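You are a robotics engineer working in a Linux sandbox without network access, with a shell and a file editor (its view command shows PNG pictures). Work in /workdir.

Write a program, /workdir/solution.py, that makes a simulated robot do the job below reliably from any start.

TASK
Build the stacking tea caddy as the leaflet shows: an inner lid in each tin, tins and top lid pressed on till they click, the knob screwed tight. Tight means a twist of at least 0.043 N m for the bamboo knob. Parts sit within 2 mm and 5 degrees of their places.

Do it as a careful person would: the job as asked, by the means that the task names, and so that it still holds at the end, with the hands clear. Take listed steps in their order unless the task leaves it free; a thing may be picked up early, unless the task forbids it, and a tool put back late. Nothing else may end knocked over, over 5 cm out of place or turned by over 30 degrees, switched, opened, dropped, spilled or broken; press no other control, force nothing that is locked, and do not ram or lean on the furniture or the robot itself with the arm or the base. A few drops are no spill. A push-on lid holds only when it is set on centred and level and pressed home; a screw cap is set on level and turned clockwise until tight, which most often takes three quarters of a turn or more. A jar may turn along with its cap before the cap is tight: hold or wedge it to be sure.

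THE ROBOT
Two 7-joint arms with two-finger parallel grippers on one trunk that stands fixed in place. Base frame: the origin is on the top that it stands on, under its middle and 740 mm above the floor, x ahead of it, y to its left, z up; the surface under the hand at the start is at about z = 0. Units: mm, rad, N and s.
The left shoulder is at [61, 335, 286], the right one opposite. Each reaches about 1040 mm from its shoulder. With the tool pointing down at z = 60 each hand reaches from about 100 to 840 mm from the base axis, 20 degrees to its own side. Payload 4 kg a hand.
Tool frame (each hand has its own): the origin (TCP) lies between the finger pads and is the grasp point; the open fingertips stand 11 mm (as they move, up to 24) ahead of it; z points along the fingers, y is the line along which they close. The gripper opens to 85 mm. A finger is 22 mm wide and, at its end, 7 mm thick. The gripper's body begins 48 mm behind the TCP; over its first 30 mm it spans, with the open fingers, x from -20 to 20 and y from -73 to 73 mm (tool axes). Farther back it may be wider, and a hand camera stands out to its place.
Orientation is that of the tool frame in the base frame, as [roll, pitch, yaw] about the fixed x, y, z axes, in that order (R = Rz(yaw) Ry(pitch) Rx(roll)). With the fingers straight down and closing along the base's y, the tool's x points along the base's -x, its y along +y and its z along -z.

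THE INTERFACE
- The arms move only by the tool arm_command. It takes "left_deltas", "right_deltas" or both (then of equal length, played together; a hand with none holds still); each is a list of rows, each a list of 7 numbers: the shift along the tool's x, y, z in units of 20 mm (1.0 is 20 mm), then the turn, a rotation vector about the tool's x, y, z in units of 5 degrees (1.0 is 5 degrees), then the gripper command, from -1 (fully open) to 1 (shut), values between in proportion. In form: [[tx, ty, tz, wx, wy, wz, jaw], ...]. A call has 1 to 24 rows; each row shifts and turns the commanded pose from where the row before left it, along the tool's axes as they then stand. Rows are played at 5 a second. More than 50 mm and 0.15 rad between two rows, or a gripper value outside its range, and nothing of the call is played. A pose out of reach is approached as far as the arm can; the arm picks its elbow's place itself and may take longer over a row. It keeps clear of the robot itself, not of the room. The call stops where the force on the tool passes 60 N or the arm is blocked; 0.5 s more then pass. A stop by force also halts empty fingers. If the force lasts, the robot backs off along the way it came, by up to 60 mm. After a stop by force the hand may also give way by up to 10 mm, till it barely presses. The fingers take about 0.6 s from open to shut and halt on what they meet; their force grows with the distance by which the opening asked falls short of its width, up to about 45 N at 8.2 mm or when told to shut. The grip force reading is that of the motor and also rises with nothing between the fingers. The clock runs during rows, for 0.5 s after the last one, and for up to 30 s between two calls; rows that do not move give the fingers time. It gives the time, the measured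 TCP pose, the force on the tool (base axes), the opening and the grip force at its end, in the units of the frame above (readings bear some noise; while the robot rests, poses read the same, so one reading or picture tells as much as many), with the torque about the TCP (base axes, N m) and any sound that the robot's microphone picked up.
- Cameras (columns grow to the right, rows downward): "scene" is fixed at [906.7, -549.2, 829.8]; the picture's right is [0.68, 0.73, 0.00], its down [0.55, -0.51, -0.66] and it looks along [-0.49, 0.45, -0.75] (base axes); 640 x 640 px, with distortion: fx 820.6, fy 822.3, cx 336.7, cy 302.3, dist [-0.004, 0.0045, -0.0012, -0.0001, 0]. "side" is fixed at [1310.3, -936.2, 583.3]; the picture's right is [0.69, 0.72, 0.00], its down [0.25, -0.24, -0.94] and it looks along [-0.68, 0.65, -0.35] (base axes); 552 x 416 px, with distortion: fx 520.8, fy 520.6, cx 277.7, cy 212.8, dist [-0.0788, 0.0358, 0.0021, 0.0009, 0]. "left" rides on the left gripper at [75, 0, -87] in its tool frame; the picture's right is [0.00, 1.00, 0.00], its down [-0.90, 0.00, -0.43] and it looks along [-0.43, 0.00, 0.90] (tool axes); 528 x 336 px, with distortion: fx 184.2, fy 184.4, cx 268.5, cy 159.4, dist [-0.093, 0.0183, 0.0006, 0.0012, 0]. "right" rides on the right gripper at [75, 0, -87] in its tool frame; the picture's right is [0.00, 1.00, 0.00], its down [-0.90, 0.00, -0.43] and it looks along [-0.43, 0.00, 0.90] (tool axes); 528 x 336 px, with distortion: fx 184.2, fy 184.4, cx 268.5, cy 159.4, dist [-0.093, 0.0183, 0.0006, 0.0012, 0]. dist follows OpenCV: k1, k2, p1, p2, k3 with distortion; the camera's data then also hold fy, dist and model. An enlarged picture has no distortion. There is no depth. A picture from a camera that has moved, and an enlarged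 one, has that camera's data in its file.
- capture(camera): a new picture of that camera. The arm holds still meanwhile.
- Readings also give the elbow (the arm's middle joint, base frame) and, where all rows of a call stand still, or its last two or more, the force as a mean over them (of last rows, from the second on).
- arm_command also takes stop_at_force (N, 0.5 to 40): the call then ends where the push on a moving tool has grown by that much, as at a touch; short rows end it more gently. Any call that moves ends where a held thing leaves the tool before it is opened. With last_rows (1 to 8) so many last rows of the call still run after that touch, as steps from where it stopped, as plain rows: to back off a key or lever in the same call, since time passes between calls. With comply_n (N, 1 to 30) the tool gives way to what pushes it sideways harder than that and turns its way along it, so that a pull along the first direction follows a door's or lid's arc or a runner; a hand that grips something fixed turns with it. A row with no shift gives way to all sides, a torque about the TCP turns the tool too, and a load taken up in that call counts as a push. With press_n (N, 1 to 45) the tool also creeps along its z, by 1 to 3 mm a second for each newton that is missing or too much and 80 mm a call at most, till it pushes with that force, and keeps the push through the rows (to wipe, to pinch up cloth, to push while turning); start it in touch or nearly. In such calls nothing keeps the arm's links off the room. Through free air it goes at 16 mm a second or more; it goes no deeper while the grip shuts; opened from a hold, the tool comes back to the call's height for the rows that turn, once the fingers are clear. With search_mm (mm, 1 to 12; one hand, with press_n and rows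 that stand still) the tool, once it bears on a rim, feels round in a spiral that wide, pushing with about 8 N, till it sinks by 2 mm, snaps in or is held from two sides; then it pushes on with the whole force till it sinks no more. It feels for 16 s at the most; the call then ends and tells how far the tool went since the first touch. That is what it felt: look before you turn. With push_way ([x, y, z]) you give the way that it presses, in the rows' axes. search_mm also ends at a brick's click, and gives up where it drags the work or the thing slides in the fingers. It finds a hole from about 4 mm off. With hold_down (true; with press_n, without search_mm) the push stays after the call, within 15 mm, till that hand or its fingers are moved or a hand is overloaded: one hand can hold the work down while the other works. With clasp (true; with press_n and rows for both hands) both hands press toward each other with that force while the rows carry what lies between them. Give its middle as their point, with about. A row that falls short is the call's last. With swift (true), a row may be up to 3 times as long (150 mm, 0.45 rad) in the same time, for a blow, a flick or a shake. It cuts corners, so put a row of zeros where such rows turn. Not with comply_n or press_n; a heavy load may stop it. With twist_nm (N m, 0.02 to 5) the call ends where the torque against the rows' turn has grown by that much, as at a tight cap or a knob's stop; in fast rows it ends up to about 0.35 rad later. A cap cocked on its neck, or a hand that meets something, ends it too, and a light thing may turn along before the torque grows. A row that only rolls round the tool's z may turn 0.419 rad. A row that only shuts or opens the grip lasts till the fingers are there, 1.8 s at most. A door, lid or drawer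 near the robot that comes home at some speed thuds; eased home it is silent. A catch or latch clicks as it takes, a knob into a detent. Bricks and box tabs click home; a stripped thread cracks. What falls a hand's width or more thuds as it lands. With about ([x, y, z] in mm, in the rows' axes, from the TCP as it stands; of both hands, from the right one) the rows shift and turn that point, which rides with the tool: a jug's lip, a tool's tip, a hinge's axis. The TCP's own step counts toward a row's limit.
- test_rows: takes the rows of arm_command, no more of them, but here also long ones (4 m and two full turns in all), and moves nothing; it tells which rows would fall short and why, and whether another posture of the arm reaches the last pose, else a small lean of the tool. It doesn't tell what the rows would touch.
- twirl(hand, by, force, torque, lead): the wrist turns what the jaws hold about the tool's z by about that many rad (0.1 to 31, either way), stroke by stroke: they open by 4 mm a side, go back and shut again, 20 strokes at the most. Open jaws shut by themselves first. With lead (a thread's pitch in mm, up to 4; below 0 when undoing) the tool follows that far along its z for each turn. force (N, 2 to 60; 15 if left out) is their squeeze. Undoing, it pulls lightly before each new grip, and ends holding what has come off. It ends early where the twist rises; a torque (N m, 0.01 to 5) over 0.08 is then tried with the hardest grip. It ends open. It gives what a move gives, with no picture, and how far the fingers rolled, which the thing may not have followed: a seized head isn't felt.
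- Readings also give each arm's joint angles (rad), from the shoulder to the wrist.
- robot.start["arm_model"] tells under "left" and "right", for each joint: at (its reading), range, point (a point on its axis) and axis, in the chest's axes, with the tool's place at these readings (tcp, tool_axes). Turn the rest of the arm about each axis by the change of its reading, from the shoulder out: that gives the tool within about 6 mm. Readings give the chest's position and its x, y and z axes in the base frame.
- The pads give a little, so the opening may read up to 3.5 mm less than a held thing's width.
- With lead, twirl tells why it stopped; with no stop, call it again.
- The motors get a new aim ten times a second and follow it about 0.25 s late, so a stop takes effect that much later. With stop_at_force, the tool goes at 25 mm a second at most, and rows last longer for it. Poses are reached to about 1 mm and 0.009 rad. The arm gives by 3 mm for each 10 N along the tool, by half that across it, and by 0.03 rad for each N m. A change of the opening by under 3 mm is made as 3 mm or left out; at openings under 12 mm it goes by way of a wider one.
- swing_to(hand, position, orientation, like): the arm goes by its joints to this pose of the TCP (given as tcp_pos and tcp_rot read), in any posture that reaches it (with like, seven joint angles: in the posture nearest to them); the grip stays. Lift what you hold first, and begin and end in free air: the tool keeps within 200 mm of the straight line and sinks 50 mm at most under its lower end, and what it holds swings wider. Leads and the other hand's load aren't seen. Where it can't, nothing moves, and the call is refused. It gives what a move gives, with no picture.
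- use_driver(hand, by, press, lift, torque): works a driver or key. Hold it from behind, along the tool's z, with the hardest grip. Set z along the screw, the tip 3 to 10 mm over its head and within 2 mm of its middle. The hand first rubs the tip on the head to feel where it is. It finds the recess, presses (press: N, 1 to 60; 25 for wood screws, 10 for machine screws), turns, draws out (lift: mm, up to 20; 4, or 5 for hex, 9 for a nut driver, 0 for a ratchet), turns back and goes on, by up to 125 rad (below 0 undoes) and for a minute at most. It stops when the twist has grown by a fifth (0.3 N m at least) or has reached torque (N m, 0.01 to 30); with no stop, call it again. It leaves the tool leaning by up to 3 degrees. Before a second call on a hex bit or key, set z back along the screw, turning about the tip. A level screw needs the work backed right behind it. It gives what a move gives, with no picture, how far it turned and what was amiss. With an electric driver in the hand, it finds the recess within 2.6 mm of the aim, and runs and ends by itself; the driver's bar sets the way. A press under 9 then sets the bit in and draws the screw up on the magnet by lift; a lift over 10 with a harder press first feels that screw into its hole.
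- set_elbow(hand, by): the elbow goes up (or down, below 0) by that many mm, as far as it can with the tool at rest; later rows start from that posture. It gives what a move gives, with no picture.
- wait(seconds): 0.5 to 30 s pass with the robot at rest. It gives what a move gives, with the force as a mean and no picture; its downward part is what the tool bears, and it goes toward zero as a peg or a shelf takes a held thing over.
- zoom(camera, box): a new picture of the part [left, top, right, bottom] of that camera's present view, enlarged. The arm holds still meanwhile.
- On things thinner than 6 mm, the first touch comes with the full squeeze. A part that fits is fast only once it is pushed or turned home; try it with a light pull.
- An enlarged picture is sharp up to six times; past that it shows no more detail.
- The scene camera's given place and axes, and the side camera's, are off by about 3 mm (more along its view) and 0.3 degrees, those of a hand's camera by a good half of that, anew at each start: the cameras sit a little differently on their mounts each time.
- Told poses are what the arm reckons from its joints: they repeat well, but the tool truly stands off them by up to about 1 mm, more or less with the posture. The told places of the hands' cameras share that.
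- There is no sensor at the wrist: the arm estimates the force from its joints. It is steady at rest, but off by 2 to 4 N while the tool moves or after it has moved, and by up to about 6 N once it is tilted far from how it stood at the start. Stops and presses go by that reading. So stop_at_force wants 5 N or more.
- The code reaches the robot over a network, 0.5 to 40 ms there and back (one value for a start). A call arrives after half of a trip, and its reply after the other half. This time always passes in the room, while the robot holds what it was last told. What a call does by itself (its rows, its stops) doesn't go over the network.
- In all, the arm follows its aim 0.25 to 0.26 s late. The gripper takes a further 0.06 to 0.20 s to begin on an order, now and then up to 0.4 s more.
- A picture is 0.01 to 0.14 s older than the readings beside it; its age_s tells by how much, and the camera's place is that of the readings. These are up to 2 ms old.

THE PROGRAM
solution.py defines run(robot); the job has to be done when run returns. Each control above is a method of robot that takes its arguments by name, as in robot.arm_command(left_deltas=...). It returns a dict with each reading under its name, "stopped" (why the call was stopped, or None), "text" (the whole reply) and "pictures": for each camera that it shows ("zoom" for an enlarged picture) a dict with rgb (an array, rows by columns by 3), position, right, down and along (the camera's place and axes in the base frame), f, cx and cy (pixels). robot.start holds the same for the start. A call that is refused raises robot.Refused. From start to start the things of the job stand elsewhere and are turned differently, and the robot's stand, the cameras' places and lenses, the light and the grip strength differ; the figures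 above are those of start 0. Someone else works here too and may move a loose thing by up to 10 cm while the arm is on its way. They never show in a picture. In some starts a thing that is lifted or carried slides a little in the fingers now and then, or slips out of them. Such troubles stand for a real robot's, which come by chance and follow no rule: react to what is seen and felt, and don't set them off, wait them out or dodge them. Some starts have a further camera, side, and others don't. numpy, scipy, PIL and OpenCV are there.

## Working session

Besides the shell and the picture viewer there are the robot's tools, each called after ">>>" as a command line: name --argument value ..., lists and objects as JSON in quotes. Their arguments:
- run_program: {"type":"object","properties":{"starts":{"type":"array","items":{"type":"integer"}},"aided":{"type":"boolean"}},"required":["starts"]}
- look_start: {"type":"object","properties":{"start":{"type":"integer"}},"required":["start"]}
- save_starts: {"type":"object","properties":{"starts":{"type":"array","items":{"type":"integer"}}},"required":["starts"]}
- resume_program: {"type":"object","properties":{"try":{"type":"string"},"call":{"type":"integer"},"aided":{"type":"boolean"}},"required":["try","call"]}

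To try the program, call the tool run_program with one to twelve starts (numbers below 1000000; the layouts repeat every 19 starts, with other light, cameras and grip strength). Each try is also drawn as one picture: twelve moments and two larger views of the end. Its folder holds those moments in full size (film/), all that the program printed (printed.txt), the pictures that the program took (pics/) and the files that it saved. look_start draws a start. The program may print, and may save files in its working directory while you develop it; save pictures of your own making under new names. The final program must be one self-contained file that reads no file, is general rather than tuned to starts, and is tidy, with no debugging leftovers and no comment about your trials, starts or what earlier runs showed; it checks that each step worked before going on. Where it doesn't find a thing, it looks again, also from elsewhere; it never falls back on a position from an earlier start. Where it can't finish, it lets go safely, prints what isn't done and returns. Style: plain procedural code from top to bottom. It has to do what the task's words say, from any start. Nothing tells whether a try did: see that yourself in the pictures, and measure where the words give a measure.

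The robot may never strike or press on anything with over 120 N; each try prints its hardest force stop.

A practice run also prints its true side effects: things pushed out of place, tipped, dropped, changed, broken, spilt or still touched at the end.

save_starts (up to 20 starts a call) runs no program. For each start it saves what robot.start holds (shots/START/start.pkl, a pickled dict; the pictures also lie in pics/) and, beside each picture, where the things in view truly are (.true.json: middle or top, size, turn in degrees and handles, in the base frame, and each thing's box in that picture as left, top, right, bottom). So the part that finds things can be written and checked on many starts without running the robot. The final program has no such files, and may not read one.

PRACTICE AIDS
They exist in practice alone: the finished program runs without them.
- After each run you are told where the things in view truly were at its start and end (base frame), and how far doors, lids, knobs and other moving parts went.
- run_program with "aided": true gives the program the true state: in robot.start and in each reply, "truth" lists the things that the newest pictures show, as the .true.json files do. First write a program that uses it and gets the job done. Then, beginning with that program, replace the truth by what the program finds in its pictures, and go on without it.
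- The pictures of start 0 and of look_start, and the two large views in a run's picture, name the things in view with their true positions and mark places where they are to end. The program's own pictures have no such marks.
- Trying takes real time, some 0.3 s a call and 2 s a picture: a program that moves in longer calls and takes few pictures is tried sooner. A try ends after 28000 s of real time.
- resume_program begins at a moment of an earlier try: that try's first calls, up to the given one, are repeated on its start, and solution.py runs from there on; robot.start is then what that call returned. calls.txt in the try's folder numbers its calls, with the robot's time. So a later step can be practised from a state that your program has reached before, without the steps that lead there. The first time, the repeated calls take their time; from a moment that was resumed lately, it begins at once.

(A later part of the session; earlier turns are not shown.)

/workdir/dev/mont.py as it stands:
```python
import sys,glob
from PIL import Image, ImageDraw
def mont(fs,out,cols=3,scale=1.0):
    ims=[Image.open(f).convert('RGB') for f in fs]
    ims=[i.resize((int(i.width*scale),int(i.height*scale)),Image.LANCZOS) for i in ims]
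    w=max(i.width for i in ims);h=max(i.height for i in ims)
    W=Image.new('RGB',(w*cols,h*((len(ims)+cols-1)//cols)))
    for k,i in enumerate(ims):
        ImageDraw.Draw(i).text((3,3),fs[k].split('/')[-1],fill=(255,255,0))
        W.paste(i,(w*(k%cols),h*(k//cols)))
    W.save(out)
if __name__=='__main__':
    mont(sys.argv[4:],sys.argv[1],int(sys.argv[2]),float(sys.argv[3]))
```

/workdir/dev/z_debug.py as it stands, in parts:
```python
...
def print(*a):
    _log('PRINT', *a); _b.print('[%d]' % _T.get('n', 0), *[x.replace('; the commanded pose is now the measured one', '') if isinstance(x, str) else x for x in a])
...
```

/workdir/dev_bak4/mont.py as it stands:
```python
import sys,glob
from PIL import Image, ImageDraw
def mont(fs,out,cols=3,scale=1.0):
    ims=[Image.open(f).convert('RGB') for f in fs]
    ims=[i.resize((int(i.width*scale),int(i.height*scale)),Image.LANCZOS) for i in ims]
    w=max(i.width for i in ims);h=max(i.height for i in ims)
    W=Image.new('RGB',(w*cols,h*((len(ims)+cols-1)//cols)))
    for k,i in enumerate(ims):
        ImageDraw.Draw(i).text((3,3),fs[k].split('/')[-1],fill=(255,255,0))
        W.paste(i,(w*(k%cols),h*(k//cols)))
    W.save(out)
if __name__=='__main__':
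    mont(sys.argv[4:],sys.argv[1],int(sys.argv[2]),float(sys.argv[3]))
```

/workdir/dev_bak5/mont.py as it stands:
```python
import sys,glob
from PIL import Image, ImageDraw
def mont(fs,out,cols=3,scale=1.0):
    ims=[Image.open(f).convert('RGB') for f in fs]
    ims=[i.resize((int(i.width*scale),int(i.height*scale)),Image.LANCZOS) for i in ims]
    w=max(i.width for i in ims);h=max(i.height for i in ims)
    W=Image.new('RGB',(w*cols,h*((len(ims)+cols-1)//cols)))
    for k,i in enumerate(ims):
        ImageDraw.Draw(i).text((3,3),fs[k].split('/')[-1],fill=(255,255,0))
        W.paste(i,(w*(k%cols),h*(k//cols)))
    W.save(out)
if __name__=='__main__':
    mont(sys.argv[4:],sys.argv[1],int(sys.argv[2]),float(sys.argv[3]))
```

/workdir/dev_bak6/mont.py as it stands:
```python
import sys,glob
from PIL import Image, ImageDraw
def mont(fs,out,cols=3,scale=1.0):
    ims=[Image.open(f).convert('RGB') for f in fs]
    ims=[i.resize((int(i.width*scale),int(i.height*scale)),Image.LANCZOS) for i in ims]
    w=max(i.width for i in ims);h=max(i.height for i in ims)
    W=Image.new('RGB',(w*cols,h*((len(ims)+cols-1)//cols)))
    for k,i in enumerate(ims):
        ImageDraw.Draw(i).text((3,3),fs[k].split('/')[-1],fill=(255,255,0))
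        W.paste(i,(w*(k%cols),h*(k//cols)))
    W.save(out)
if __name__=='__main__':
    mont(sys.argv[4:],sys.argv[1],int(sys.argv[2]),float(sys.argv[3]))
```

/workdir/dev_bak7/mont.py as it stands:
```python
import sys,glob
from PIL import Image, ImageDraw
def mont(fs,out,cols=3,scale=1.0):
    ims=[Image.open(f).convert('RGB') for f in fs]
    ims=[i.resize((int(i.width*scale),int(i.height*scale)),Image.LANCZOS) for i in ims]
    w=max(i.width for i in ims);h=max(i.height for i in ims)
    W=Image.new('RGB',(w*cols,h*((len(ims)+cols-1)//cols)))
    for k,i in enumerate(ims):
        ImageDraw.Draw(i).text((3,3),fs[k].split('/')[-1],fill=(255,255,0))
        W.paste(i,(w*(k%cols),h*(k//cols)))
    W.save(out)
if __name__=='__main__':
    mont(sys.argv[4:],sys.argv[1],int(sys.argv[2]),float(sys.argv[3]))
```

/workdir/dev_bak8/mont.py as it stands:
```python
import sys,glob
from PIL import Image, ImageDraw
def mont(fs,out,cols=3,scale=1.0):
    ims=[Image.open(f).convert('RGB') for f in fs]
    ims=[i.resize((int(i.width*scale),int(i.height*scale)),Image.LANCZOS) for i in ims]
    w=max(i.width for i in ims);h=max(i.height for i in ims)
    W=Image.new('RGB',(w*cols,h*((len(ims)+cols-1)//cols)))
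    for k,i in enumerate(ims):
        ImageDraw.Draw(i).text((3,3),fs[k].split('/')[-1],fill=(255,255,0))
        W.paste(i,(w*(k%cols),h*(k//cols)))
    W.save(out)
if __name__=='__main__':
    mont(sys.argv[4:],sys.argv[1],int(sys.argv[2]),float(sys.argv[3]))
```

>>> run_program --starts '[2024,2025,2026,2027,2028,2029,2030,2031,2032]'

```text
start 2024: the program ran to its end; ended at 853 s after 508 calls; force stops 0; side effects: none; picture: runs/076_start2024/film.png
truly, at the start (base frame, mm): inner lid middle [312.0, 35.0, 8.0], turned -113.0 degrees; inner lid middle [303.0, -67.0, 8.0], turned 113.0 degrees; inner lid middle [499.0, -160.0, 8.0], turned 36.0 degrees; green stacking tin middle [751.0, 71.0, 29.0], turned 133.0 degrees; red stacking tin middle [471.0, 114.0, 29.0], turned 108.0 degrees; blue stacking tin middle [124.0, -34.0, 29.0], turned -92.0 degrees; top lid middle [626.0, -61.0, 17.0], turned 11.0 degrees; bamboo knob middle [628.0, -140.0, 13.0], turned 37.0 degrees; leaflet middle [485.0, 268.0, 133.0], turned 1.0 degrees; bamboo caddy foot middle [470.0, -50.0, 19.0], turned 0.0 degrees
truly, at the end (base frame, mm): inner lid middle [469.0, -50.0, 177.0], turned -108.0 degrees; inner lid middle [469.0, -50.0, 129.0], turned 126.0 degrees; inner lid middle [469.0, -50.0, 81.0], turned 51.0 degrees; green stacking tin middle [469.0, -50.0, 51.0], turned 109.0 degrees; red stacking tin middle [469.0, -50.0, 99.0], turned 91.0 degrees; blue stacking tin middle [469.0, -50.0, 147.0], turned -116.0 degrees; top lid middle [469.0, -50.0, 183.0], turned 16.0 degrees; bamboo knob middle [469.0, -50.0, 202.0], turned 52.0 degrees
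[506] The caddy is built.
[508] strokes 60 -6 2 -8 12 12 7 6 16 8 10 odd None None

start 2025: the program ran to its end; ended at 918 s after 534 calls; force stops 0; side effects: none; picture: runs/076_start2025/film.png
truly, at the start (base frame, mm): inner lid middle [339.0, -111.0, 8.0], turned -35.0 degrees; inner lid middle [201.0, -166.0, 8.0], turned -157.0 degrees; inner lid middle [605.0, -46.0, 8.0], turned -66.0 degrees; green stacking tin middle [623.0, 68.0, 29.0], turned 67.0 degrees; red stacking tin middle [498.0, -218.0, 29.0], turned -104.0 degrees; blue stacking tin middle [321.0, 46.0, 29.0], turned 80.0 degrees; top lid middle [737.0, -32.0, 17.0], turned -84.0 degrees; bamboo knob middle [630.0, -211.0, 13.0], turned -68.0 degrees; leaflet middle [580.0, 300.0, 133.0], turned 8.0 degrees; bamboo caddy foot middle [470.0, -50.0, 19.0], turned 0.0 degrees
truly, at the end (base frame, mm): inner lid middle [470.0, -49.0, 177.0], turned -28.0 degrees; inner lid middle [469.0, -49.0, 129.0], turned -127.0 degrees; inner lid middle [469.0, -49.0, 81.0], turned -60.0 degrees; green stacking tin middle [469.0, -49.0, 51.0], turned 65.0 degrees; red stacking tin middle [469.0, -49.0, 99.0], turned -90.0 degrees; blue stacking tin middle [469.0, -49.0, 147.0], turned 82.0 degrees; top lid middle [469.0, -49.0, 183.0], turned -74.0 degrees; bamboo knob middle [469.0, -49.0, 202.0], turned -47.0 degrees
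[146] heard: thud
[146] blue tin: stopped in row 8 (left hand): the held thing left the tool
[253] heard: snap, pop
[532] The caddy is built.
[534] strokes 58 2 0 2 2 -1 15 10 25 27 9 odd None None

start 2026: the program ran to its end; ended at 825 s after 489 calls; force stops 0; side effects: none; picture: runs/076_start2026/film.png
truly, at the start (base frame, mm): inner lid middle [362.0, 20.0, 8.0], turned 142.0 degrees; inner lid middle [266.0, -153.0, 8.0], turned 113.0 degrees; inner lid middle [615.0, 2.0, 8.0], turned -17.0 degrees; green stacking tin middle [607.0, 91.0, 29.0], turned 84.0 degrees; red stacking tin middle [310.0, 138.0, 29.0], turned -61.0 degrees; blue stacking tin middle [124.0, -58.0, 29.0], turned 31.0 degrees; top lid middle [672.0, -117.0, 17.0], turned -86.0 degrees; bamboo knob middle [585.0, -148.0, 13.0], turned -95.0 degrees; leaflet middle [411.0, 311.0, 133.0], turned -5.0 degrees; bamboo caddy foot middle [470.0, -50.0, 19.0], turned 0.0 degrees
truly, at the end (base frame, mm): inner lid middle [470.0, -50.0, 177.0], turned 125.0 degrees; inner lid middle [471.0, -50.0, 81.0], turned 105.0 degrees; inner lid middle [470.0, -50.0, 129.0], turned -13.0 degrees; green stacking tin middle [471.0, -50.0, 51.0], turned 66.0 degrees; red stacking tin middle [471.0, -50.0, 99.0], turned -89.0 degrees; blue stacking tin middle [471.0, -50.0, 147.0], turned 92.0 degrees; top lid middle [471.0, -50.0, 183.0], turned -72.0 degrees; bamboo knob middle [471.0, -50.0, 202.0], turned -81.0 degrees; leaflet middle [411.0, 311.0, 133.0], turned -5.0 degrees
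[486] The caddy is built.
[489] strokes 58 2 -5 1 2 1 24 17 22 19 8 odd None None

start 2027: the program ran to its end; ended at 980 s after 550 calls; force stops 0; side effects: none; picture: runs/076_start2027/film.png
truly, at the start (base frame, mm): inner lid middle [334.0, -119.0, 8.0], turned 109.0 degrees; inner lid middle [199.0, 7.0, 8.0], turned 113.0 degrees; inner lid middle [618.0, 34.0, 8.0], turned -169.0 degrees; green stacking tin middle [713.0, 5.0, 29.0], turned 161.0 degrees; red stacking tin middle [366.0, 74.0, 29.0], turned -136.0 degrees; blue stacking tin middle [277.0, 96.0, 29.0], turned 173.0 degrees; top lid middle [470.0, 108.0, 17.0], turned -86.0 degrees; bamboo knob middle [584.0, -119.0, 13.0], turned 174.0 degrees; leaflet middle [551.0, 294.0, 133.0], turned 6.0 degrees; bamboo caddy foot middle [470.0, -50.0, 19.0], turned 0.0 degrees
truly, at the end (base frame, mm): inner lid middle [469.0, -50.0, 177.0], turned 157.0 degrees; inner lid middle [469.0, -49.0, 81.0], turned 66.0 degrees; inner lid middle [469.0, -50.0, 129.0], turned 179.0 degrees; green stacking tin middle [469.0, -50.0, 51.0], turned 166.0 degrees; red stacking tin middle [469.0, -50.0, 99.0], turned -110.0 degrees; blue stacking tin middle [469.0, -50.0, 147.0], turned 115.0 degrees; top lid middle [469.0, -50.0, 183.0], turned -99.0 degrees; bamboo knob middle [469.0, -50.0, 202.0], turned -174.0 degrees
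[73] inner lid: the fingers did not close on the inner lid
[90] heard: thud
[90] inner lid: stopped in row 8 (right hand): the held thing left the tool
[178] heard: thud
[178] blue tin: stopped in row 13 (left hand): the held thing left the tool
[547] The caddy is built.
[550] strokes 58 7 1 -1 -1 4 30 24 34 24 20 odd None None

start 2028: the program ran to its end; ended at 1583 s after 903 calls; force stops 0; side effects: none; picture: runs/076_start2028/film.png
truly, at the start (base frame, mm): inner lid middle [258.0, -115.0, 8.0], turned -28.0 degrees; inner lid middle [101.0, -95.0, 8.0], turned -61.0 degrees; inner lid middle [561.0, -160.0, 8.0], turned 36.0 degrees; green stacking tin middle [455.0, -173.0, 29.0], turned -73.0 degrees; red stacking tin middle [377.0, 117.0, 29.0], turned 158.0 degrees; blue stacking tin middle [240.0, 6.0, 29.0], turned -44.0 degrees; top lid middle [631.0, -53.0, 17.0], turned -8.0 degrees; bamboo knob middle [591.0, 4.0, 14.0], turned 139.0 degrees; bamboo caddy foot middle [420.0, -50.0, 19.0], turned 0.0 degrees; leaflet middle [697.0, 235.0, 20.0], turned 11.0 degrees
truly, at the end (base frame, mm): inner lid middle [420.0, -50.0, 129.0], turned -37.0 degrees; inner lid middle [419.0, -50.0, 177.0], turned -67.0 degrees; inner lid middle [420.0, -50.0, 81.0], turned 61.0 degrees; green stacking tin middle [420.0, -50.0, 51.0], turned -86.0 degrees; red stacking tin middle [420.0, -50.0, 99.0], turned 141.0 degrees; blue stacking tin middle [420.0, -50.0, 147.0], turned -67.0 degrees; top lid middle [420.0, -50.0, 183.0], turned -20.0 degrees; bamboo knob middle [420.0, -50.0, 202.0], turned -122.0 degrees
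[256] knob: the knob could not be found from close by
[308] knob: the knob could not be found from close by
[355] knob: the knob could not be found from close by
[402] knob: the knob could not be found from close by
[456] knob: the knob could not be found from close by
[494] knob: the knob could not be found from close by
[539] knob: the knob could not be found from close by
[587] knob: the knob could not be found from close by
[900] The caddy is built.
[903] strokes 59 0 1 3 2 12 18 6 32 20 11 odd None None

start 2029: the program ran to its end; ended at 912 s after 532 calls; force stops 0; side effects: none; picture: runs/076_start2029/film.png
truly, at the start (base frame, mm): inner lid middle [346.0, -34.0, 8.0], turned 151.0 degrees; inner lid middle [254.0, -48.0, 8.0], turned 41.0 degrees; inner lid middle [604.0, -90.0, 8.0], turned 152.0 degrees; green stacking tin middle [533.0, -218.0, 29.0], turned 61.0 degrees; red stacking tin middle [389.0, -191.0, 29.0], turned 64.0 degrees; blue stacking tin middle [168.0, -166.0, 29.0], turned 179.0 degrees; top lid middle [417.0, 67.0, 17.0], turned 120.0 degrees; bamboo knob middle [662.0, -220.0, 13.0], turned 2.0 degrees; leaflet middle [433.0, 269.0, 133.0], turned -3.0 degrees; bamboo caddy foot middle [470.0, -50.0, 19.0], turned 0.0 degrees
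truly, at the end (base frame, mm): inner lid middle [471.0, -50.0, 129.0], turned 144.0 degrees; inner lid middle [472.0, -50.0, 81.0], turned 20.0 degrees; inner lid middle [471.0, -51.0, 177.0], turned 153.0 degrees; green stacking tin middle [471.0, -50.0, 51.0], turned 82.0 degrees; red stacking tin middle [471.0, -50.0, 99.0], turned 76.0 degrees; blue stacking tin middle [471.0, -50.0, 147.0], turned -145.0 degrees; top lid middle [471.0, -50.0, 183.0], turned 101.0 degrees; bamboo knob middle [471.0, -50.0, 202.0], turned 25.0 degrees; leaflet middle [433.0, 269.0, 133.0], turned -3.0 degrees
[74] inner lid: the fingers did not close on the inner lid
[530] The caddy is built.
[532] strokes 60 1 -2 1 8 34 6 7 23 11 19 odd None None

start 2030: the program ran to its end; ended at 798 s after 487 calls; force stops 0; side effects: none; picture: runs/076_start2030/film.png
truly, at the start (base frame, mm): inner lid middle [413.0, -79.0, 8.0], turned 68.0 degrees; inner lid middle [619.0, -29.0, 8.0], turned 63.0 degrees; inner lid middle [407.0, 210.0, 8.0], turned -35.0 degrees; green stacking tin middle [196.0, 213.0, 29.0], turned -156.0 degrees; red stacking tin middle [591.0, 162.0, 29.0], turned 31.0 degrees; blue stacking tin middle [773.0, 109.0, 29.0], turned 25.0 degrees; top lid middle [297.0, -54.0, 17.0], turned -14.0 degrees; bamboo knob middle [248.0, 40.0, 13.0], turned -86.0 degrees; leaflet middle [511.0, -240.0, 133.0], turned 176.0 degrees; bamboo caddy foot middle [430.0, 50.0, 19.0], turned -180.0 degrees
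truly, at the end (base frame, mm): inner lid middle [429.0, 50.0, 177.0], turned 81.0 degrees; inner lid middle [429.0, 50.0, 81.0], turned 88.0 degrees; inner lid middle [429.0, 51.0, 129.0], turned -51.0 degrees; green stacking tin middle [429.0, 50.0, 51.0], turned 175.0 degrees; red stacking tin middle [429.0, 50.0, 99.0], turned 13.0 degrees; blue stacking tin middle [429.0, 50.0, 147.0], turned 7.0 degrees; top lid middle [429.0, 50.0, 183.0], turned 8.0 degrees; bamboo knob middle [429.0, 50.0, 202.0], turned -65.0 degrees
[484] The caddy is built.
[487] strokes 57 -5 -3 2 -6 0 11 8 15 16 20 odd None None

start 2031: the program ran to its end; ended at 858 s after 506 calls; force stops 0; side effects: none; picture: runs/076_start2031/film.png
truly, at the start (base frame, mm): inner lid middle [436.0, -244.0, 8.0], turned 176.0 degrees; inner lid middle [350.0, -167.0, 8.0], turned -54.0 degrees; inner lid middle [614.0, -215.0, 8.0], turned 165.0 degrees; green stacking tin middle [646.0, -58.0, 29.0], turned 70.0 degrees; red stacking tin middle [448.0, 12.0, 29.0], turned 12.0 degrees; blue stacking tin middle [298.0, 47.0, 29.0], turned 158.0 degrees; top lid middle [855.0, -58.0, 17.0], turned 71.0 degrees; bamboo knob middle [535.0, 19.0, 13.0], turned -35.0 degrees; bamboo caddy foot middle [520.0, -100.0, 19.0], turned 0.0 degrees; leaflet middle [509.0, 241.0, 133.0], turned -11.0 degrees
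truly, at the end (base frame, mm): inner lid middle [519.0, -100.0, 177.0], turned -166.0 degrees; inner lid middle [519.0, -101.0, 129.0], turned -57.0 degrees; inner lid middle [519.0, -101.0, 81.0], turned 180.0 degrees; green stacking tin middle [519.0, -101.0, 51.0], turned 71.0 degrees; red stacking tin middle [519.0, -101.0, 99.0], turned -2.0 degrees; blue stacking tin middle [519.0, -101.0, 147.0], turned 128.0 degrees; top lid middle [519.0, -101.0, 183.0], turned 79.0 degrees; bamboo knob middle [519.0, -101.0, 202.0], turned -60.0 degrees
[192] top lid: stopped in row 5 (right hand): the held thing left the tool
[504] The caddy is built.
[506] strokes 55 -7 -4 8 -7 10 -5 12 1 14 26 odd None None

start 2032: the program ran to its end; ended at 871 s after 518 calls; force stops 0; side effects: none; picture: runs/076_start2032/film.png
truly, at the start (base frame, mm): inner lid middle [302.0, -45.0, 8.0], turned -173.0 degrees; inner lid middle [221.0, 40.0, 8.0], turned -142.0 degrees; inner lid middle [674.0, -47.0, 8.0], turned -156.0 degrees; green stacking tin middle [671.0, -209.0, 29.0], turned -175.0 degrees; red stacking tin middle [441.0, 109.0, 29.0], turned -77.0 degrees; blue stacking tin middle [257.0, 135.0, 29.0], turned 106.0 degrees; top lid middle [615.0, 138.0, 17.0], turned 135.0 degrees; bamboo knob middle [725.0, 38.0, 13.0], turned -26.0 degrees; leaflet middle [446.0, 313.0, 133.0], turned 0.0 degrees; bamboo caddy foot middle [470.0, -50.0, 19.0], turned 0.0 degrees
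truly, at the end (base frame, mm): inner lid middle [470.0, -50.0, 129.0], turned 169.0 degrees; inner lid middle [470.0, -50.0, 177.0], turned -177.0 degrees; inner lid middle [471.0, -50.0, 81.0], turned -148.0 degrees; green stacking tin middle [471.0, -50.0, 51.0], turned -160.0 degrees; red stacking tin middle [471.0, -50.0, 99.0], turned -94.0 degrees; blue stacking tin middle [471.0, -50.0, 147.0], turned 70.0 degrees; top lid middle [471.0, -50.0, 183.0], turned 102.0 degrees; bamboo knob middle [471.0, -50.0, 202.0], turned -48.0 degrees; leaflet middle [446.0, 313.0, 133.0], turned 0.0 degrees
[516] The caddy is built.
[518] strokes 63 4 13 7 6 11 3 16 30 2 36 odd None None
```

```bash
cd /workdir; grep -n -E "knob|PRINT|capture" runs/076_start2028/log.txt | cut -c1-130 | head -60; echo; grep -n -E "knob|PRINT|capture" runs/076_start2028/log.txt | cut -c1-130 | tail -24
```

```text
2:[6 19] capture scene
8:[12 19]   see knob m 0.49 [590.3   1.8  14. ] tilt 90.0 
12:[18 39] capture left
17:[30 68] capture right
79:[221 372]   see knob m 0.30 [590.8   4.7  14. ] tilt 90.0 
80:[223 375] capture left
81:[224 375]   see knob m 0.23 [459.  -56.   13.8] tilt 62.0 
82:[225 375]   see knob m 0.32 [590.9   4.7  14. ] tilt 90.0 
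84:[229 391] capture scene
85:[230 391]   see knob m 0.49 [590.3   1.7  14. ] tilt 90.0 
87:[235 404]   see knob m 0.32 [590.1   4.8  14. ] tilt 90.0 
88:[237 406] capture right
89:[238 406]   see knob m 0.16 [453.8 -66.2  13.8] tilt 62.0 
90:[239 406]   see knob m 0.34 [590.1   4.9  14. ] tilt 90.0 
91:[241 414]   see knob m 0.31 [590.1   5.   14. ] tilt 90.0 
92:[243 417] capture right
93:[244 417]   see knob m 0.34 [590.1   5.1  14. ] tilt 90.0 
94:[246 424]   see knob m 0.32 [590.1   4.9  14. ] tilt 90.0 
95:[248 427] capture right
96:[249 427]   see knob m 0.12 [453.1 -65.3  13.8] tilt 62.0 
97:[250 427]   see knob m 0.33 [590.1   4.9  14. ] tilt 90.0 
98:[252 435]   see knob m 0.32 [590.1   4.9  14. ] tilt 90.0 
99:[254 438] capture right
100:[255 438]   see knob m 0.14 [453.  -65.6  13.8] tilt 62.0 
101:[256 438]   see knob m 0.32 [590.    4.9  14. ] tilt 90.0 
102:[256 438] PRINT knob: the knob could not be found from close by
103:[260 449]   stack right knob m 0.15 [421.2 -48.1   4.2] tilt 7.5  J [-0.8  0.4  1.3]
104:[262 452]   stack right knob m 0.16 [417.6 -48.8   0.6] tilt 7.1  J [-1.   0.5  1.3]
105:[264 455]   stack right knob m 0.22 [422.2 -45.8   4.2] tilt 5.8  J [-0.7  0.3  1.3]
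107:[269 464] capture scene
108:[270 464]   see knob m 0.50 [590.3   1.8  14. ] tilt 90.0 
110:[275 476]   see knob m 0.31 [590.1   5.1  14. ] tilt 90.0 
111:[277 478] capture right
112:[278 478]   see knob m 0.24 [458.  -56.6  13.8] tilt 62.0 
113:[279 478]   see knob m 0.33 [590.2   5.   14. ] tilt 90.0 
114:[282 492] capture scene
115:[283 492]   see knob m 0.49 [590.3   1.8  14. ] tilt 90.0 
117:[288 504]   see knob m 0.31 [590.3   5.2  14. ] tilt 90.0 
118:[290 507] capture right
119:[291 507]   see knob m 0.18 [451.2 -68.7  13.8] tilt 62.0 
120:[292 507]   see knob m 0.34 [590.4   5.1  14. ] tilt 90.0 
121:[294 516]   see knob m 0.31 [590.2   4.9  14. ] tilt 90.0 
122:[296 519] capture right
123:[297 519]   see knob m 0.33 [590.2   4.8  14. ] tilt 90.0 
124:[299 526]   see knob m 0.32 [590.2   5.   14. ] tilt 90.0 
125:[301 529] capture right
126:[302 529]   see knob m 0.17 [452.5 -66.8  13.8] tilt 62.0 
127:[303 529]   see knob m 0.33 [590.1   5.   14. ] tilt 90.0 
128:[305 538]   see knob m 0.29 [590.1   5.   14. ] tilt 90.0 
129:[307 540] capture right
130:[308 540]   see knob m 0.35 [590.1   5.   14. ] tilt 90.0 
131:[308 540] PRINT knob: the knob could not be found from close by
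132:[312 550]   stack right knob m 0.10 [414.9 -48.6  -6. ] tilt 4.0  J [-0.9  0.4  1.3]
133:[314 552]   stack right knob m 0.15 [417.  -50.9  -3.3] tilt 7.7  J [-1.   0.5  1.4]
134:[316 556]   stack right knob m 0.21 [423.5 -45.2   5.6] tilt 5.6  J [-0.7  0.3  1.3]
136:[320 562]   see knob m 0.32 [590.1   5.1  14. ] tilt 90.0 
137:[322 564] capture right
138:[323 564]   see knob m 0.14 [452.6 -65.9  13.8] tilt 62.0 
139:[324 564]   see knob m 0.34 [590.   5.  14.] tilt 90.0 
140:[326 573]   see knob m 0.32 [590.2   4.9  14. ] tilt 90.0 

297:[591 1059]   stack right knob m 0.14 [416.3 -44.5  -1. ] tilt 7.4  J [-1.   0.5  1.4]
298:[593 1061]   stack right knob m 0.16 [415.5 -45.4   3.2] tilt 8.2  J [-1.2  0.6  1.4]
299:[595 1065]   stack right knob m 0.21 [422.3 -46.    4.2] tilt 4.8  J [-0.9  0.4  1.3]
301:[599 1070]   see knob m 0.31 [590.2   5.   14. ] tilt 90.0 
302:[601 1073] capture right
303:[602 1073]   see knob m 0.34 [590.1   5.1  14. ] tilt 90.0 
304:[604 1080]   see knob m 0.32 [590.4   5.1  14. ] tilt 90.0 
305:[606 1082] capture right
306:[607 1082]   see knob m 0.35 [590.3   5.1  14. ] tilt 90.0 
307:[609 1089]   see knob m 0.31 [590.2   5.1  14. ] tilt 90.0 
308:[611 1091] capture right
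309:[612 1091]   see knob m 0.32 [590.1   5.1  14. ] tilt 90.0 
310:[613 1091]   see knob m 0.16 [453.4 -66.   13.8] tilt 62.0 
312:[617 1106] capture scene
313:[618 1106]   see knob m 0.50 [590.3   1.8  14. ] tilt 90.0 
315:[623 1118]   see knob m 0.34 [590.2   4.9  14. ] tilt 90.0 
316:[623 1118] GRASP knob right [585.3  -0.7  28. ] turn 17 tilt 17 
317:[629 1133]   held knob m 0.47 moved [ 0.4 -0.2  0. ] pitch 0.0 w 27.1 
319:[637 1145]   stack right knob m 0.66 [419.3 -49.4   3. ] tilt 0.5  J [-0.   0.   1.3]
320:[639 1146]   stack right knob m 0.65 [419.2 -49.3   2.8] tilt 0.4  J [-0.   0.   1.3]
321:[646 1163]   stack left knob m 0.59 [418.5 -49.5   3.3] tilt 0.9  J [-0.4  0.2  1.4]
323:[895 1568]   stack right knob m 0.68 [418.4 -49.4  -3. ] tilt 0.2  J [-0.2  0.1  1.3]
326:[900 1574] PRINT The caddy is built.
329:[903 1582] PRINT strokes 59 0 1 3 2 12 18 6 32 20 11 odd None None
```

```bash
cd /workdir; grep -B8 -A6 "did not close" runs/076_start2029/log.txt | cut -c1-150; grep -B8 -A6 "did not close" runs/076_start2027/log.txt | cut -c1-150; grep -B8 -A12 "PRINT heard: snap, pop" runs/076_start2025/log.txt | cut -c1-150
```

```text
[52 110]   stack right green tin m 0.62 [471.3 -50.4  -0.7] tilt 0.1  J [-0.9  0.7  1.1]
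[58 118]   feel True [0.  0.6 5.8] F [0.6 0.2 1. ]
[58 118]   TOUCH 1 43 proud 1.8
[64 125]   !! heard: snap
[66 128]   press steps 6 clicks 1 z 113.9 w 0.0
[69 131]   stack right green tin m 0.61 [470.9 -51.   -0.5] tilt 0.2  J [-0.9  0.7  1.1]
[71 134]   see inner lid m 0.64 [605.5 -90.1   8.2] tilt 0.0 
[71 134] GRASP inner lid right [605.5 -90.1  30. ] turn 0 tilt 0 
[74 139] PRINT inner lid: the fingers did not close on the inner lid
[79 145]   stack right inner lid m 0.00 [472.7 -49.    4.1] tilt 3.3  J [-0.9  0.7  1.1]
[81 149]   stack right inner lid m 0.00 [474.8 -44.3   6.3] tilt 9.7  J [-1.   0.8  1.2]
[83 153]   stack right inner lid m 0.00 [476.4 -50.5   6.3] tilt 2.2  J [-0.8  0.5  1.1]
[85 156]   stack right green tin m 0.62 [471.  -51.   -0.7] tilt 0.2  J [-0.9  0.7  1.1]
[87 160]   see inner lid m 0.65 [254.9 -48.3   8.2] tilt 0.0 
[87 160] GRASP inner lid right [254.9 -48.3  30. ] turn 0 tilt 0 
[52 123]   stack right green tin m 0.60 [468.9 -49.3  -0.3] tilt 0.3  J [-0.6  0.5  1. ]
[58 131]   feel True [-0.1  0.8  5.8] F [-2.1  0.1  2. ]
[58 131]   TOUCH 1 43 proud 1.8
[63 137]   !! heard: snap
[65 140]   press steps 5 clicks 1 z 113.9 w 0.0
[68 143]   stack right green tin m 0.59 [468.2 -49.7  -0.4] tilt 0.3  J [-0.6  0.5  1. ]
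[70 146]   see inner lid m 0.67 [616.1  34.8   8.2] tilt 0.0 
[70 146] GRASP inner lid right [616.1  34.8  30. ] turn 0 tilt 0 
[73 151] PRINT inner lid: the fingers did not close on the inner lid
[78 157]   stack right inner lid m 0.20 [474.8 -45.3   4.3] tilt 30.6  J [-0.6  0.4  1. ]
[80 161]   stack right inner lid m 0.00 [471.8 -42.8   6.8] tilt 7.7  J [-0.8  0.6  1.1]
[82 165]   stack right inner lid m 0.00 [471.3 -49.1   6.5] tilt 4.0  J [-0.5  0.3  1. ]
[84 168]   stack right green tin m 0.60 [468.7 -49.6  -0.3] tilt 0.2  J [-0.6  0.4  1. ]
[86 171]   see inner lid m 0.65 [ 333.2 -119.     8.2] tilt 0.0 
[86 171] GRASP inner lid right [ 333.2 -119.    30. ] turn 30 tilt 0 
[227 421]   stack right inner lid m 0.62 [469.4 -49.4   0.3] tilt 1.5  J [-0.6  0.3  1.3]
[229 425]   see top lid m 0.58 [737.8 -32.8  16.5] tilt 0.0 
[229 425] GRASP top lid right [736.2 -33.5  23.5] turn 0 tilt 10 
[234 437]   held top lid m 0.59 moved [ 0.8 -0.4  0. ] pitch -0.1 w 56.9 
[239 447]   EDGE 26.5 True short -0.4 F [-0.8  1.1  1.8] False
[242 450]   stack right top lid m 0.63 [468.9 -50.1  -0.2] tilt 0.5  J [-0.6  0.3  1.3]
[248 458]   feel True [1.  0.3 5.9] F [-0.9 -0.7  2. ]
[248 458]   TOUCH 36 189 proud 1.9
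[253 463] PRINT heard: snap, pop
[253 463]   !! heard: snap, pop
[254 465]   !! heard: snap
[255 466]   !! stopped in row 7 (right hand): the held thing left the tool; the commanded pose is now the measured one
[257 469]   press steps 7 clicks 4 z 258.8 w 36.0
[260 471]   stack right top lid m 0.61 [469.5 -50.4  -0.6] tilt 0.4  J [-0.6  0.3  1.3]
[262 475]   see knob m 0.54 [ 630.4 -211.    12.5] tilt 0.0 
[262 475] GRASP knob right [ 630.4 -211.    28.5] turn 0 tilt 0 
[267 487]   held knob m 0.53 moved [ 0.1 -0.2 -0. ] pitch -0.3 w 27.1 
[271 492]   feel True [0.4 0.2 4.9] F [-0.5  0.6  1.6]
[275 496]   stack right knob m 0.62 [469.8 -49.7   2.7] tilt 0.3  J [-0.6  0.3  1.3]
[277 498]   stack right knob m 0.61 [469.5 -49.9   2.5] tilt 0.5  J [-0.6  0.3  1.3]
[283 514]   stack left knob m 0.58 [468.9 -48.2   3.1] tilt 0.6  J [-0.6  0.4  1.5]
```

```bash
cd /workdir; cat > dev/pic.py <<'E'
import sys, glob, bisect
def pic(R, n):
    """picture files of call n"""
    out = {}
    for kind in ('zoom', 'capture'):
        calls = [int(l.split()[0]) for l in open(R + '/calls.txt') if l.split()[-1] == kind]
        pics = sorted(glob.glob(R + '/pics/*_zoom.png'), key=lambda p: int(p.split('/')[-1].split('_')[0])) if kind == 'zoom' else None
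        if pics: out.update(zip(calls, pics))
    return out[n]
if __name__ == '__main__': print(*[pic(sys.argv[1], int(n)) for n in sys.argv[2:]])
E
python3 dev/mont.py dev/o.png 3 0.8 $(python3 dev/pic.py runs/076_start2028 12 221 225 235 239 623); ls runs/076_start2028/pics | head -20
```

```text
000_left.json
000_left.png
000_right.json
000_right.png
000_scene.json
000_scene.png
000_side.json
000_side.png
009_scene.json
009_scene.png
010_zoom.json
010_zoom.png
011_zoom.json
011_zoom.png
012_zoom.json
012_zoom.png
013_zoom.json
013_zoom.png
014_zoom.json
014_zoom.png
```

View /workdir/dev/o.png

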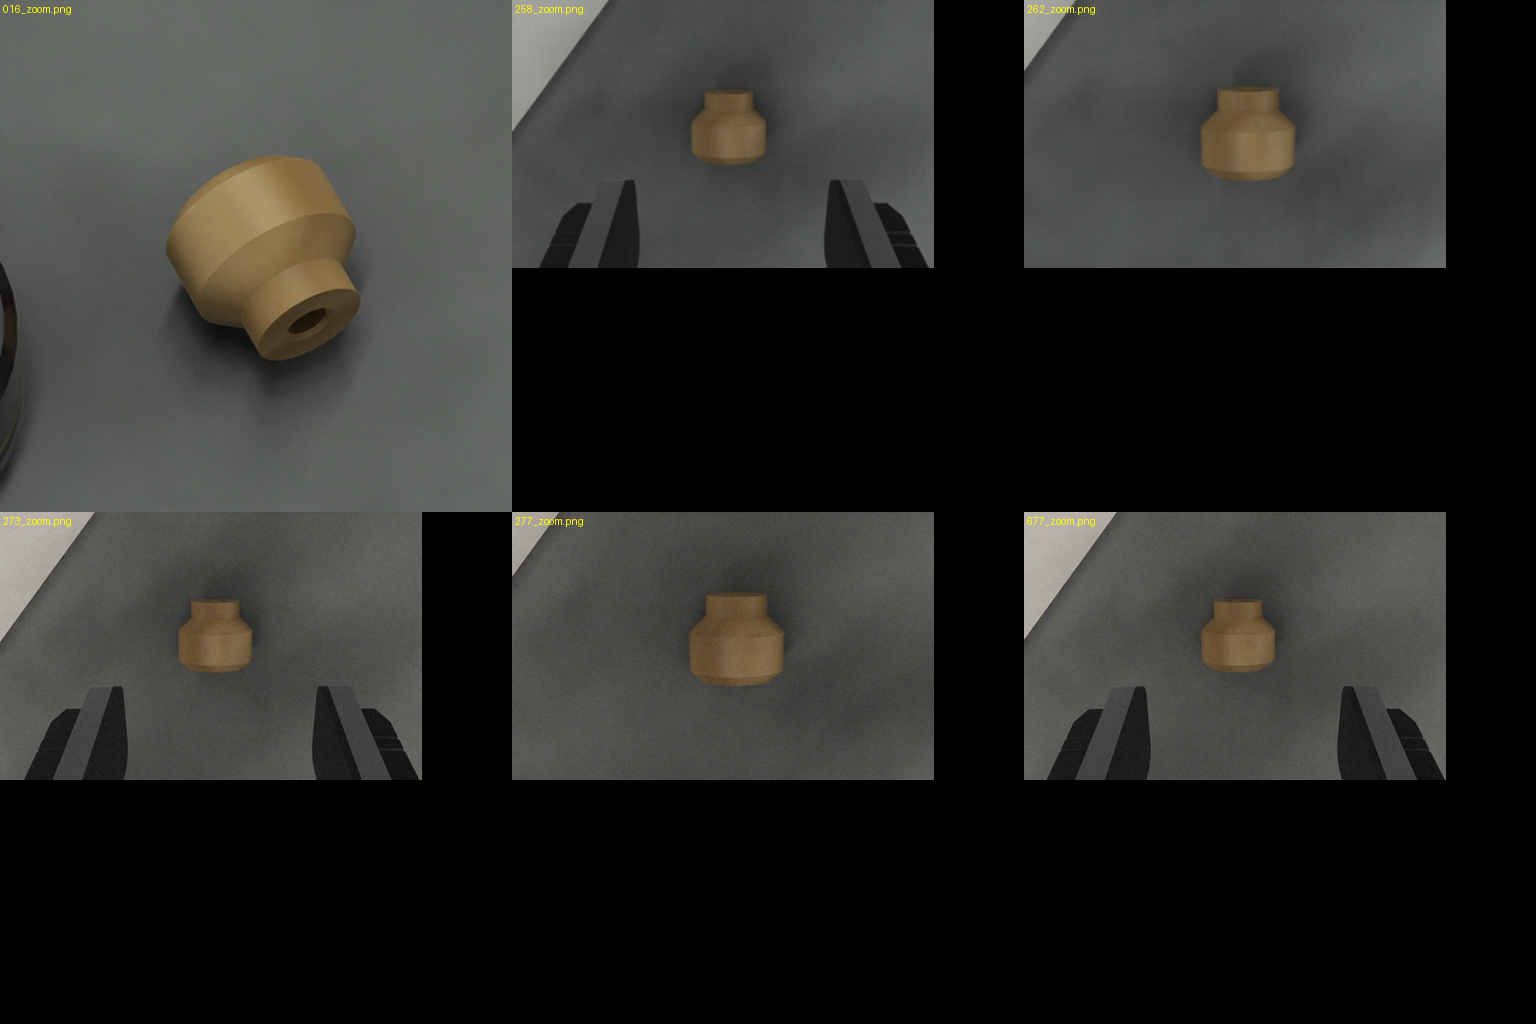

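```bash
cd /workdir; python3 - <<'E'
import re, glob, collections
D = collections.defaultdict(list)
for f in sorted(glob.glob('runs/0[4-7]*_start*/log.txt')):
    if int(f[5:8]) not in (45,46,47,48,49,50,51,52,53,58,64,76): continue
    L = open(f).read().splitlines()
    for i, l in enumerate(L):
        k = re.match(r'\[(\d+) \d+\]\s+see (.*?) m ([\d.]+) \[(.*?)\] tilt ([\d.]+)', l)
        if k:
            close = i + 1 < len(L) and 'GRASP' in L[i + 1]
            D[(k[2].split()[-1] if 'tin' in k[2] else k[2], 'close' if close else 'other', k[5])].append(float(k[3]))
        k = re.match(r'\[(\d+) \d+\]\s+(stack \w+|held) (.*?) m ([\d.]+)', l)
        if k: D[(k[3].split()[-1] if 'tin' in k[3] else k[3], k[2].split()[0], '')].append(float(k[4]))
for k in sorted(D):
    v = sorted(D[k]); print(k, len(v), v[:14] if len(v) < 200 or True else '', '... med', v[len(v) // 2], 'hist<.42', [x for x in v if .2 < x < .42][14:][-10:])
E
```

```text
('foot', 'other', '0.0') 34 [0.22, 0.36, 0.44, 0.48, 0.49, 0.49, 0.49, 0.5, 0.51, 0.52, 0.52, 0.52, 0.52, 0.53] ... med 0.56 hist<.42 []
('foot', 'stack', '') 218 [0.4, 0.41, 0.42, 0.42, 0.43, 0.43, 0.43, 0.43, 0.43, 0.44, 0.44, 0.44, 0.44, 0.44] ... med 0.48 hist<.42 []
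('inner lid', 'close', '0.0') 104 [0.51, 0.59, 0.6, 0.6, 0.6, 0.6, 0.6, 0.61, 0.61, 0.61, 0.61, 0.62, 0.62, 0.62] ... med 0.67 hist<.42 []
('inner lid', 'held', '') 246 [0.39, 0.43, 0.43, 0.43, 0.44, 0.45, 0.46, 0.46, 0.46, 0.46, 0.47, 0.47, 0.47, 0.47] ... med 0.54 hist<.42 []
('inner lid', 'other', '0.0') 111 [0.0, 0.0, 0.0, 0.09, 0.14, 0.48, 0.48, 0.55, 0.59, 0.6, 0.61, 0.61, 0.61, 0.61] ... med 0.67 hist<.42 []
('inner lid', 'stack', '') 139 [0.0, 0.0, 0.0, 0.0, 0.0, 0.0, 0.18, 0.18, 0.2, 0.26, 0.33, 0.33, 0.36, 0.54] ... med 0.63 hist<.42 []
('knob', 'close', '0.0') 28 [0.4, 0.42, 0.44, 0.45, 0.46, 0.48, 0.48, 0.48, 0.48, 0.48, 0.49, 0.5, 0.5, 0.5] ... med 0.51 hist<.42 []
('knob', 'close', '90.0') 2 [0.34, 0.41] ... med 0.41 hist<.42 []
('knob', 'held', '') 31 [0.42, 0.47, 0.48, 0.49, 0.49, 0.49, 0.49, 0.49, 0.49, 0.5, 0.5, 0.51, 0.51, 0.52] ... med 0.53 hist<.42 []
('knob', 'other', '0.0') 31 [0.58, 0.58, 0.6, 0.6, 0.61, 0.61, 0.62, 0.62, 0.62, 0.62, 0.62, 0.63, 0.63, 0.63] ... med 0.64 hist<.42 []
('knob', 'other', '62.0') 32 [0.12, 0.12, 0.12, 0.13, 0.13, 0.13, 0.14, 0.14, 0.14, 0.14, 0.14, 0.15, 0.15, 0.15] ... med 0.16 hist<.42 []
('knob', 'other', '90.0') 100 [0.11, 0.12, 0.29, 0.3, 0.3, 0.3, 0.3, 0.3, 0.3, 0.31, 0.31, 0.31, 0.31, 0.31] ... med 0.33 hist<.42 [0.34, 0.35, 0.35, 0.35, 0.35, 0.35, 0.35, 0.35, 0.35, 0.35]
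('knob', 'stack', '') 144 [0.1, 0.12, 0.12, 0.13, 0.14, 0.14, 0.14, 0.14, 0.15, 0.15, 0.15, 0.15, 0.16, 0.16] ... med 0.62 hist<.42 []
('tin', 'close', '0.0') 100 [0.47, 0.51, 0.51, 0.53, 0.53, 0.53, 0.53, 0.54, 0.54, 0.55, 0.55, 0.55, 0.55, 0.55] ... med 0.6 hist<.42 []
('tin', 'close', '90.0') 5 [0.46, 0.47, 0.48, 0.53, 0.54] ... med 0.48 hist<.42 []
('tin', 'held', '') 112 [0.46, 0.46, 0.47, 0.47, 0.48, 0.48, 0.48, 0.48, 0.49, 0.49, 0.49, 0.5, 0.5, 0.5] ... med 0.55 hist<.42 []
('tin', 'other', '0.0') 105 [0.25, 0.38, 0.38, 0.38, 0.41, 0.42, 0.43, 0.43, 0.44, 0.44, 0.44, 0.44, 0.45, 0.46] ... med 0.58 hist<.42 []
('tin', 'other', '90.0') 9 [0.0, 0.0, 0.12, 0.36, 0.45, 0.5, 0.55, 0.55, 0.62] ... med 0.45 hist<.42 []
('tin', 'stack', '') 234 [0.12, 0.12, 0.12, 0.12, 0.13, 0.13, 0.13, 0.15, 0.15, 0.18, 0.19, 0.21, 0.22, 0.22] ... med 0.6 hist<.42 []
('top lid', 'close', '0.0') 32 [0.46, 0.47, 0.48, 0.49, 0.49, 0.49, 0.5, 0.5, 0.5, 0.51, 0.52, 0.52, 0.52, 0.52] ... med 0.54 hist<.42 []
('top lid', 'held', '') 31 [0.51, 0.55, 0.56, 0.56, 0.56, 0.57, 0.57, 0.57, 0.58, 0.58, 0.58, 0.59, 0.59, 0.59] ... med 0.59 hist<.42 []
('top lid', 'other', '0.0') 36 [0.31, 0.35, 0.36, 0.36, 0.38, 0.39, 0.41, 0.42, 0.43, 0.43, 0.46, 0.47, 0.48, 0.5] ... med 0.51 hist<.42 []
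('top lid', 'other', '90.0') 2 [0.1, 0.1] ... med 0.1 hist<.42 []
('top lid', 'stack', '') 88 [0.27, 0.31, 0.31, 0.34, 0.54, 0.55, 0.55, 0.55, 0.56, 0.56, 0.56, 0.56, 0.56, 0.57] ... med 0.6 hist<.42 []
```

```bash
cd /workdir; grep -h "  stack" runs/0{45,46,47,48,49,50,51,52,53,58,64,76}_start*/log.txt | grep -v foot | grep -E "m 0\.(2[7-9]|3|4|5[01])" | sed -E 's/\[[0-9]+ [0-9]+\] +stack (left|right) //; s/J.*//; s/(green|red|blue) //' | sort | cut -c1-90
```

```text
inner lid m 0.33 [425.3 -49.1   2. ] tilt 24.5 err [ 3.6  0.4 50.5] tilt 0 
inner lid m 0.33 [474.4 -46.7   1.6] tilt 24.3  
inner lid m 0.36 [ 425.6 -105.7    2.5] tilt 41.3  
tin m 0.27 [468.2 -50.9  -1.3] tilt 3.4  
tin m 0.43 [428.9  48.8  -1. ] tilt 0.4 err [-1.2 -1.2 -1.5] tilt 0 
tin m 0.43 [429.   48.5  -1.8] tilt 0.5 err [-1.1 -1.5 -1.3] tilt 0 
tin m 0.44 [430.2  49.4  -2.7] tilt 0.5 err [-0.9 -1.6 -2.2] tilt 0 
tin m 0.46 [429.6  48.8  -1.9] tilt 0.3 err [-0.5 -1.2 -2.4] tilt 0 
tin m 0.49 [429.1  49.4  -0.6] tilt 0.3  
tin m 0.49 [429.4  49.8  -0.2] tilt 0.4  
tin m 0.50 [469.  -49.3  -1.1] tilt 0.5 err [-1.   0.9 -1.6] tilt 0 
tin m 0.50 [469.7 -49.4  -1.8] tilt 0.4 err [-1.3  0.7 -1.3] tilt 0 
tin m 0.51 [247.7  31.1  -2.4] tilt 0.3  
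top lid m 0.27 [516.  -97.5 -15.9] tilt 3.0  
top lid m 0.31 [ 519.2 -103.2  -12.5] tilt 6.9  
top lid m 0.31 [468.6 -53.5 -13.7] tilt 5.7 err [-196.2   35.6  153.8] tilt 0 
top lid m 0.34 [ 520.5 -102.4  -11.3] tilt 6.6  
```

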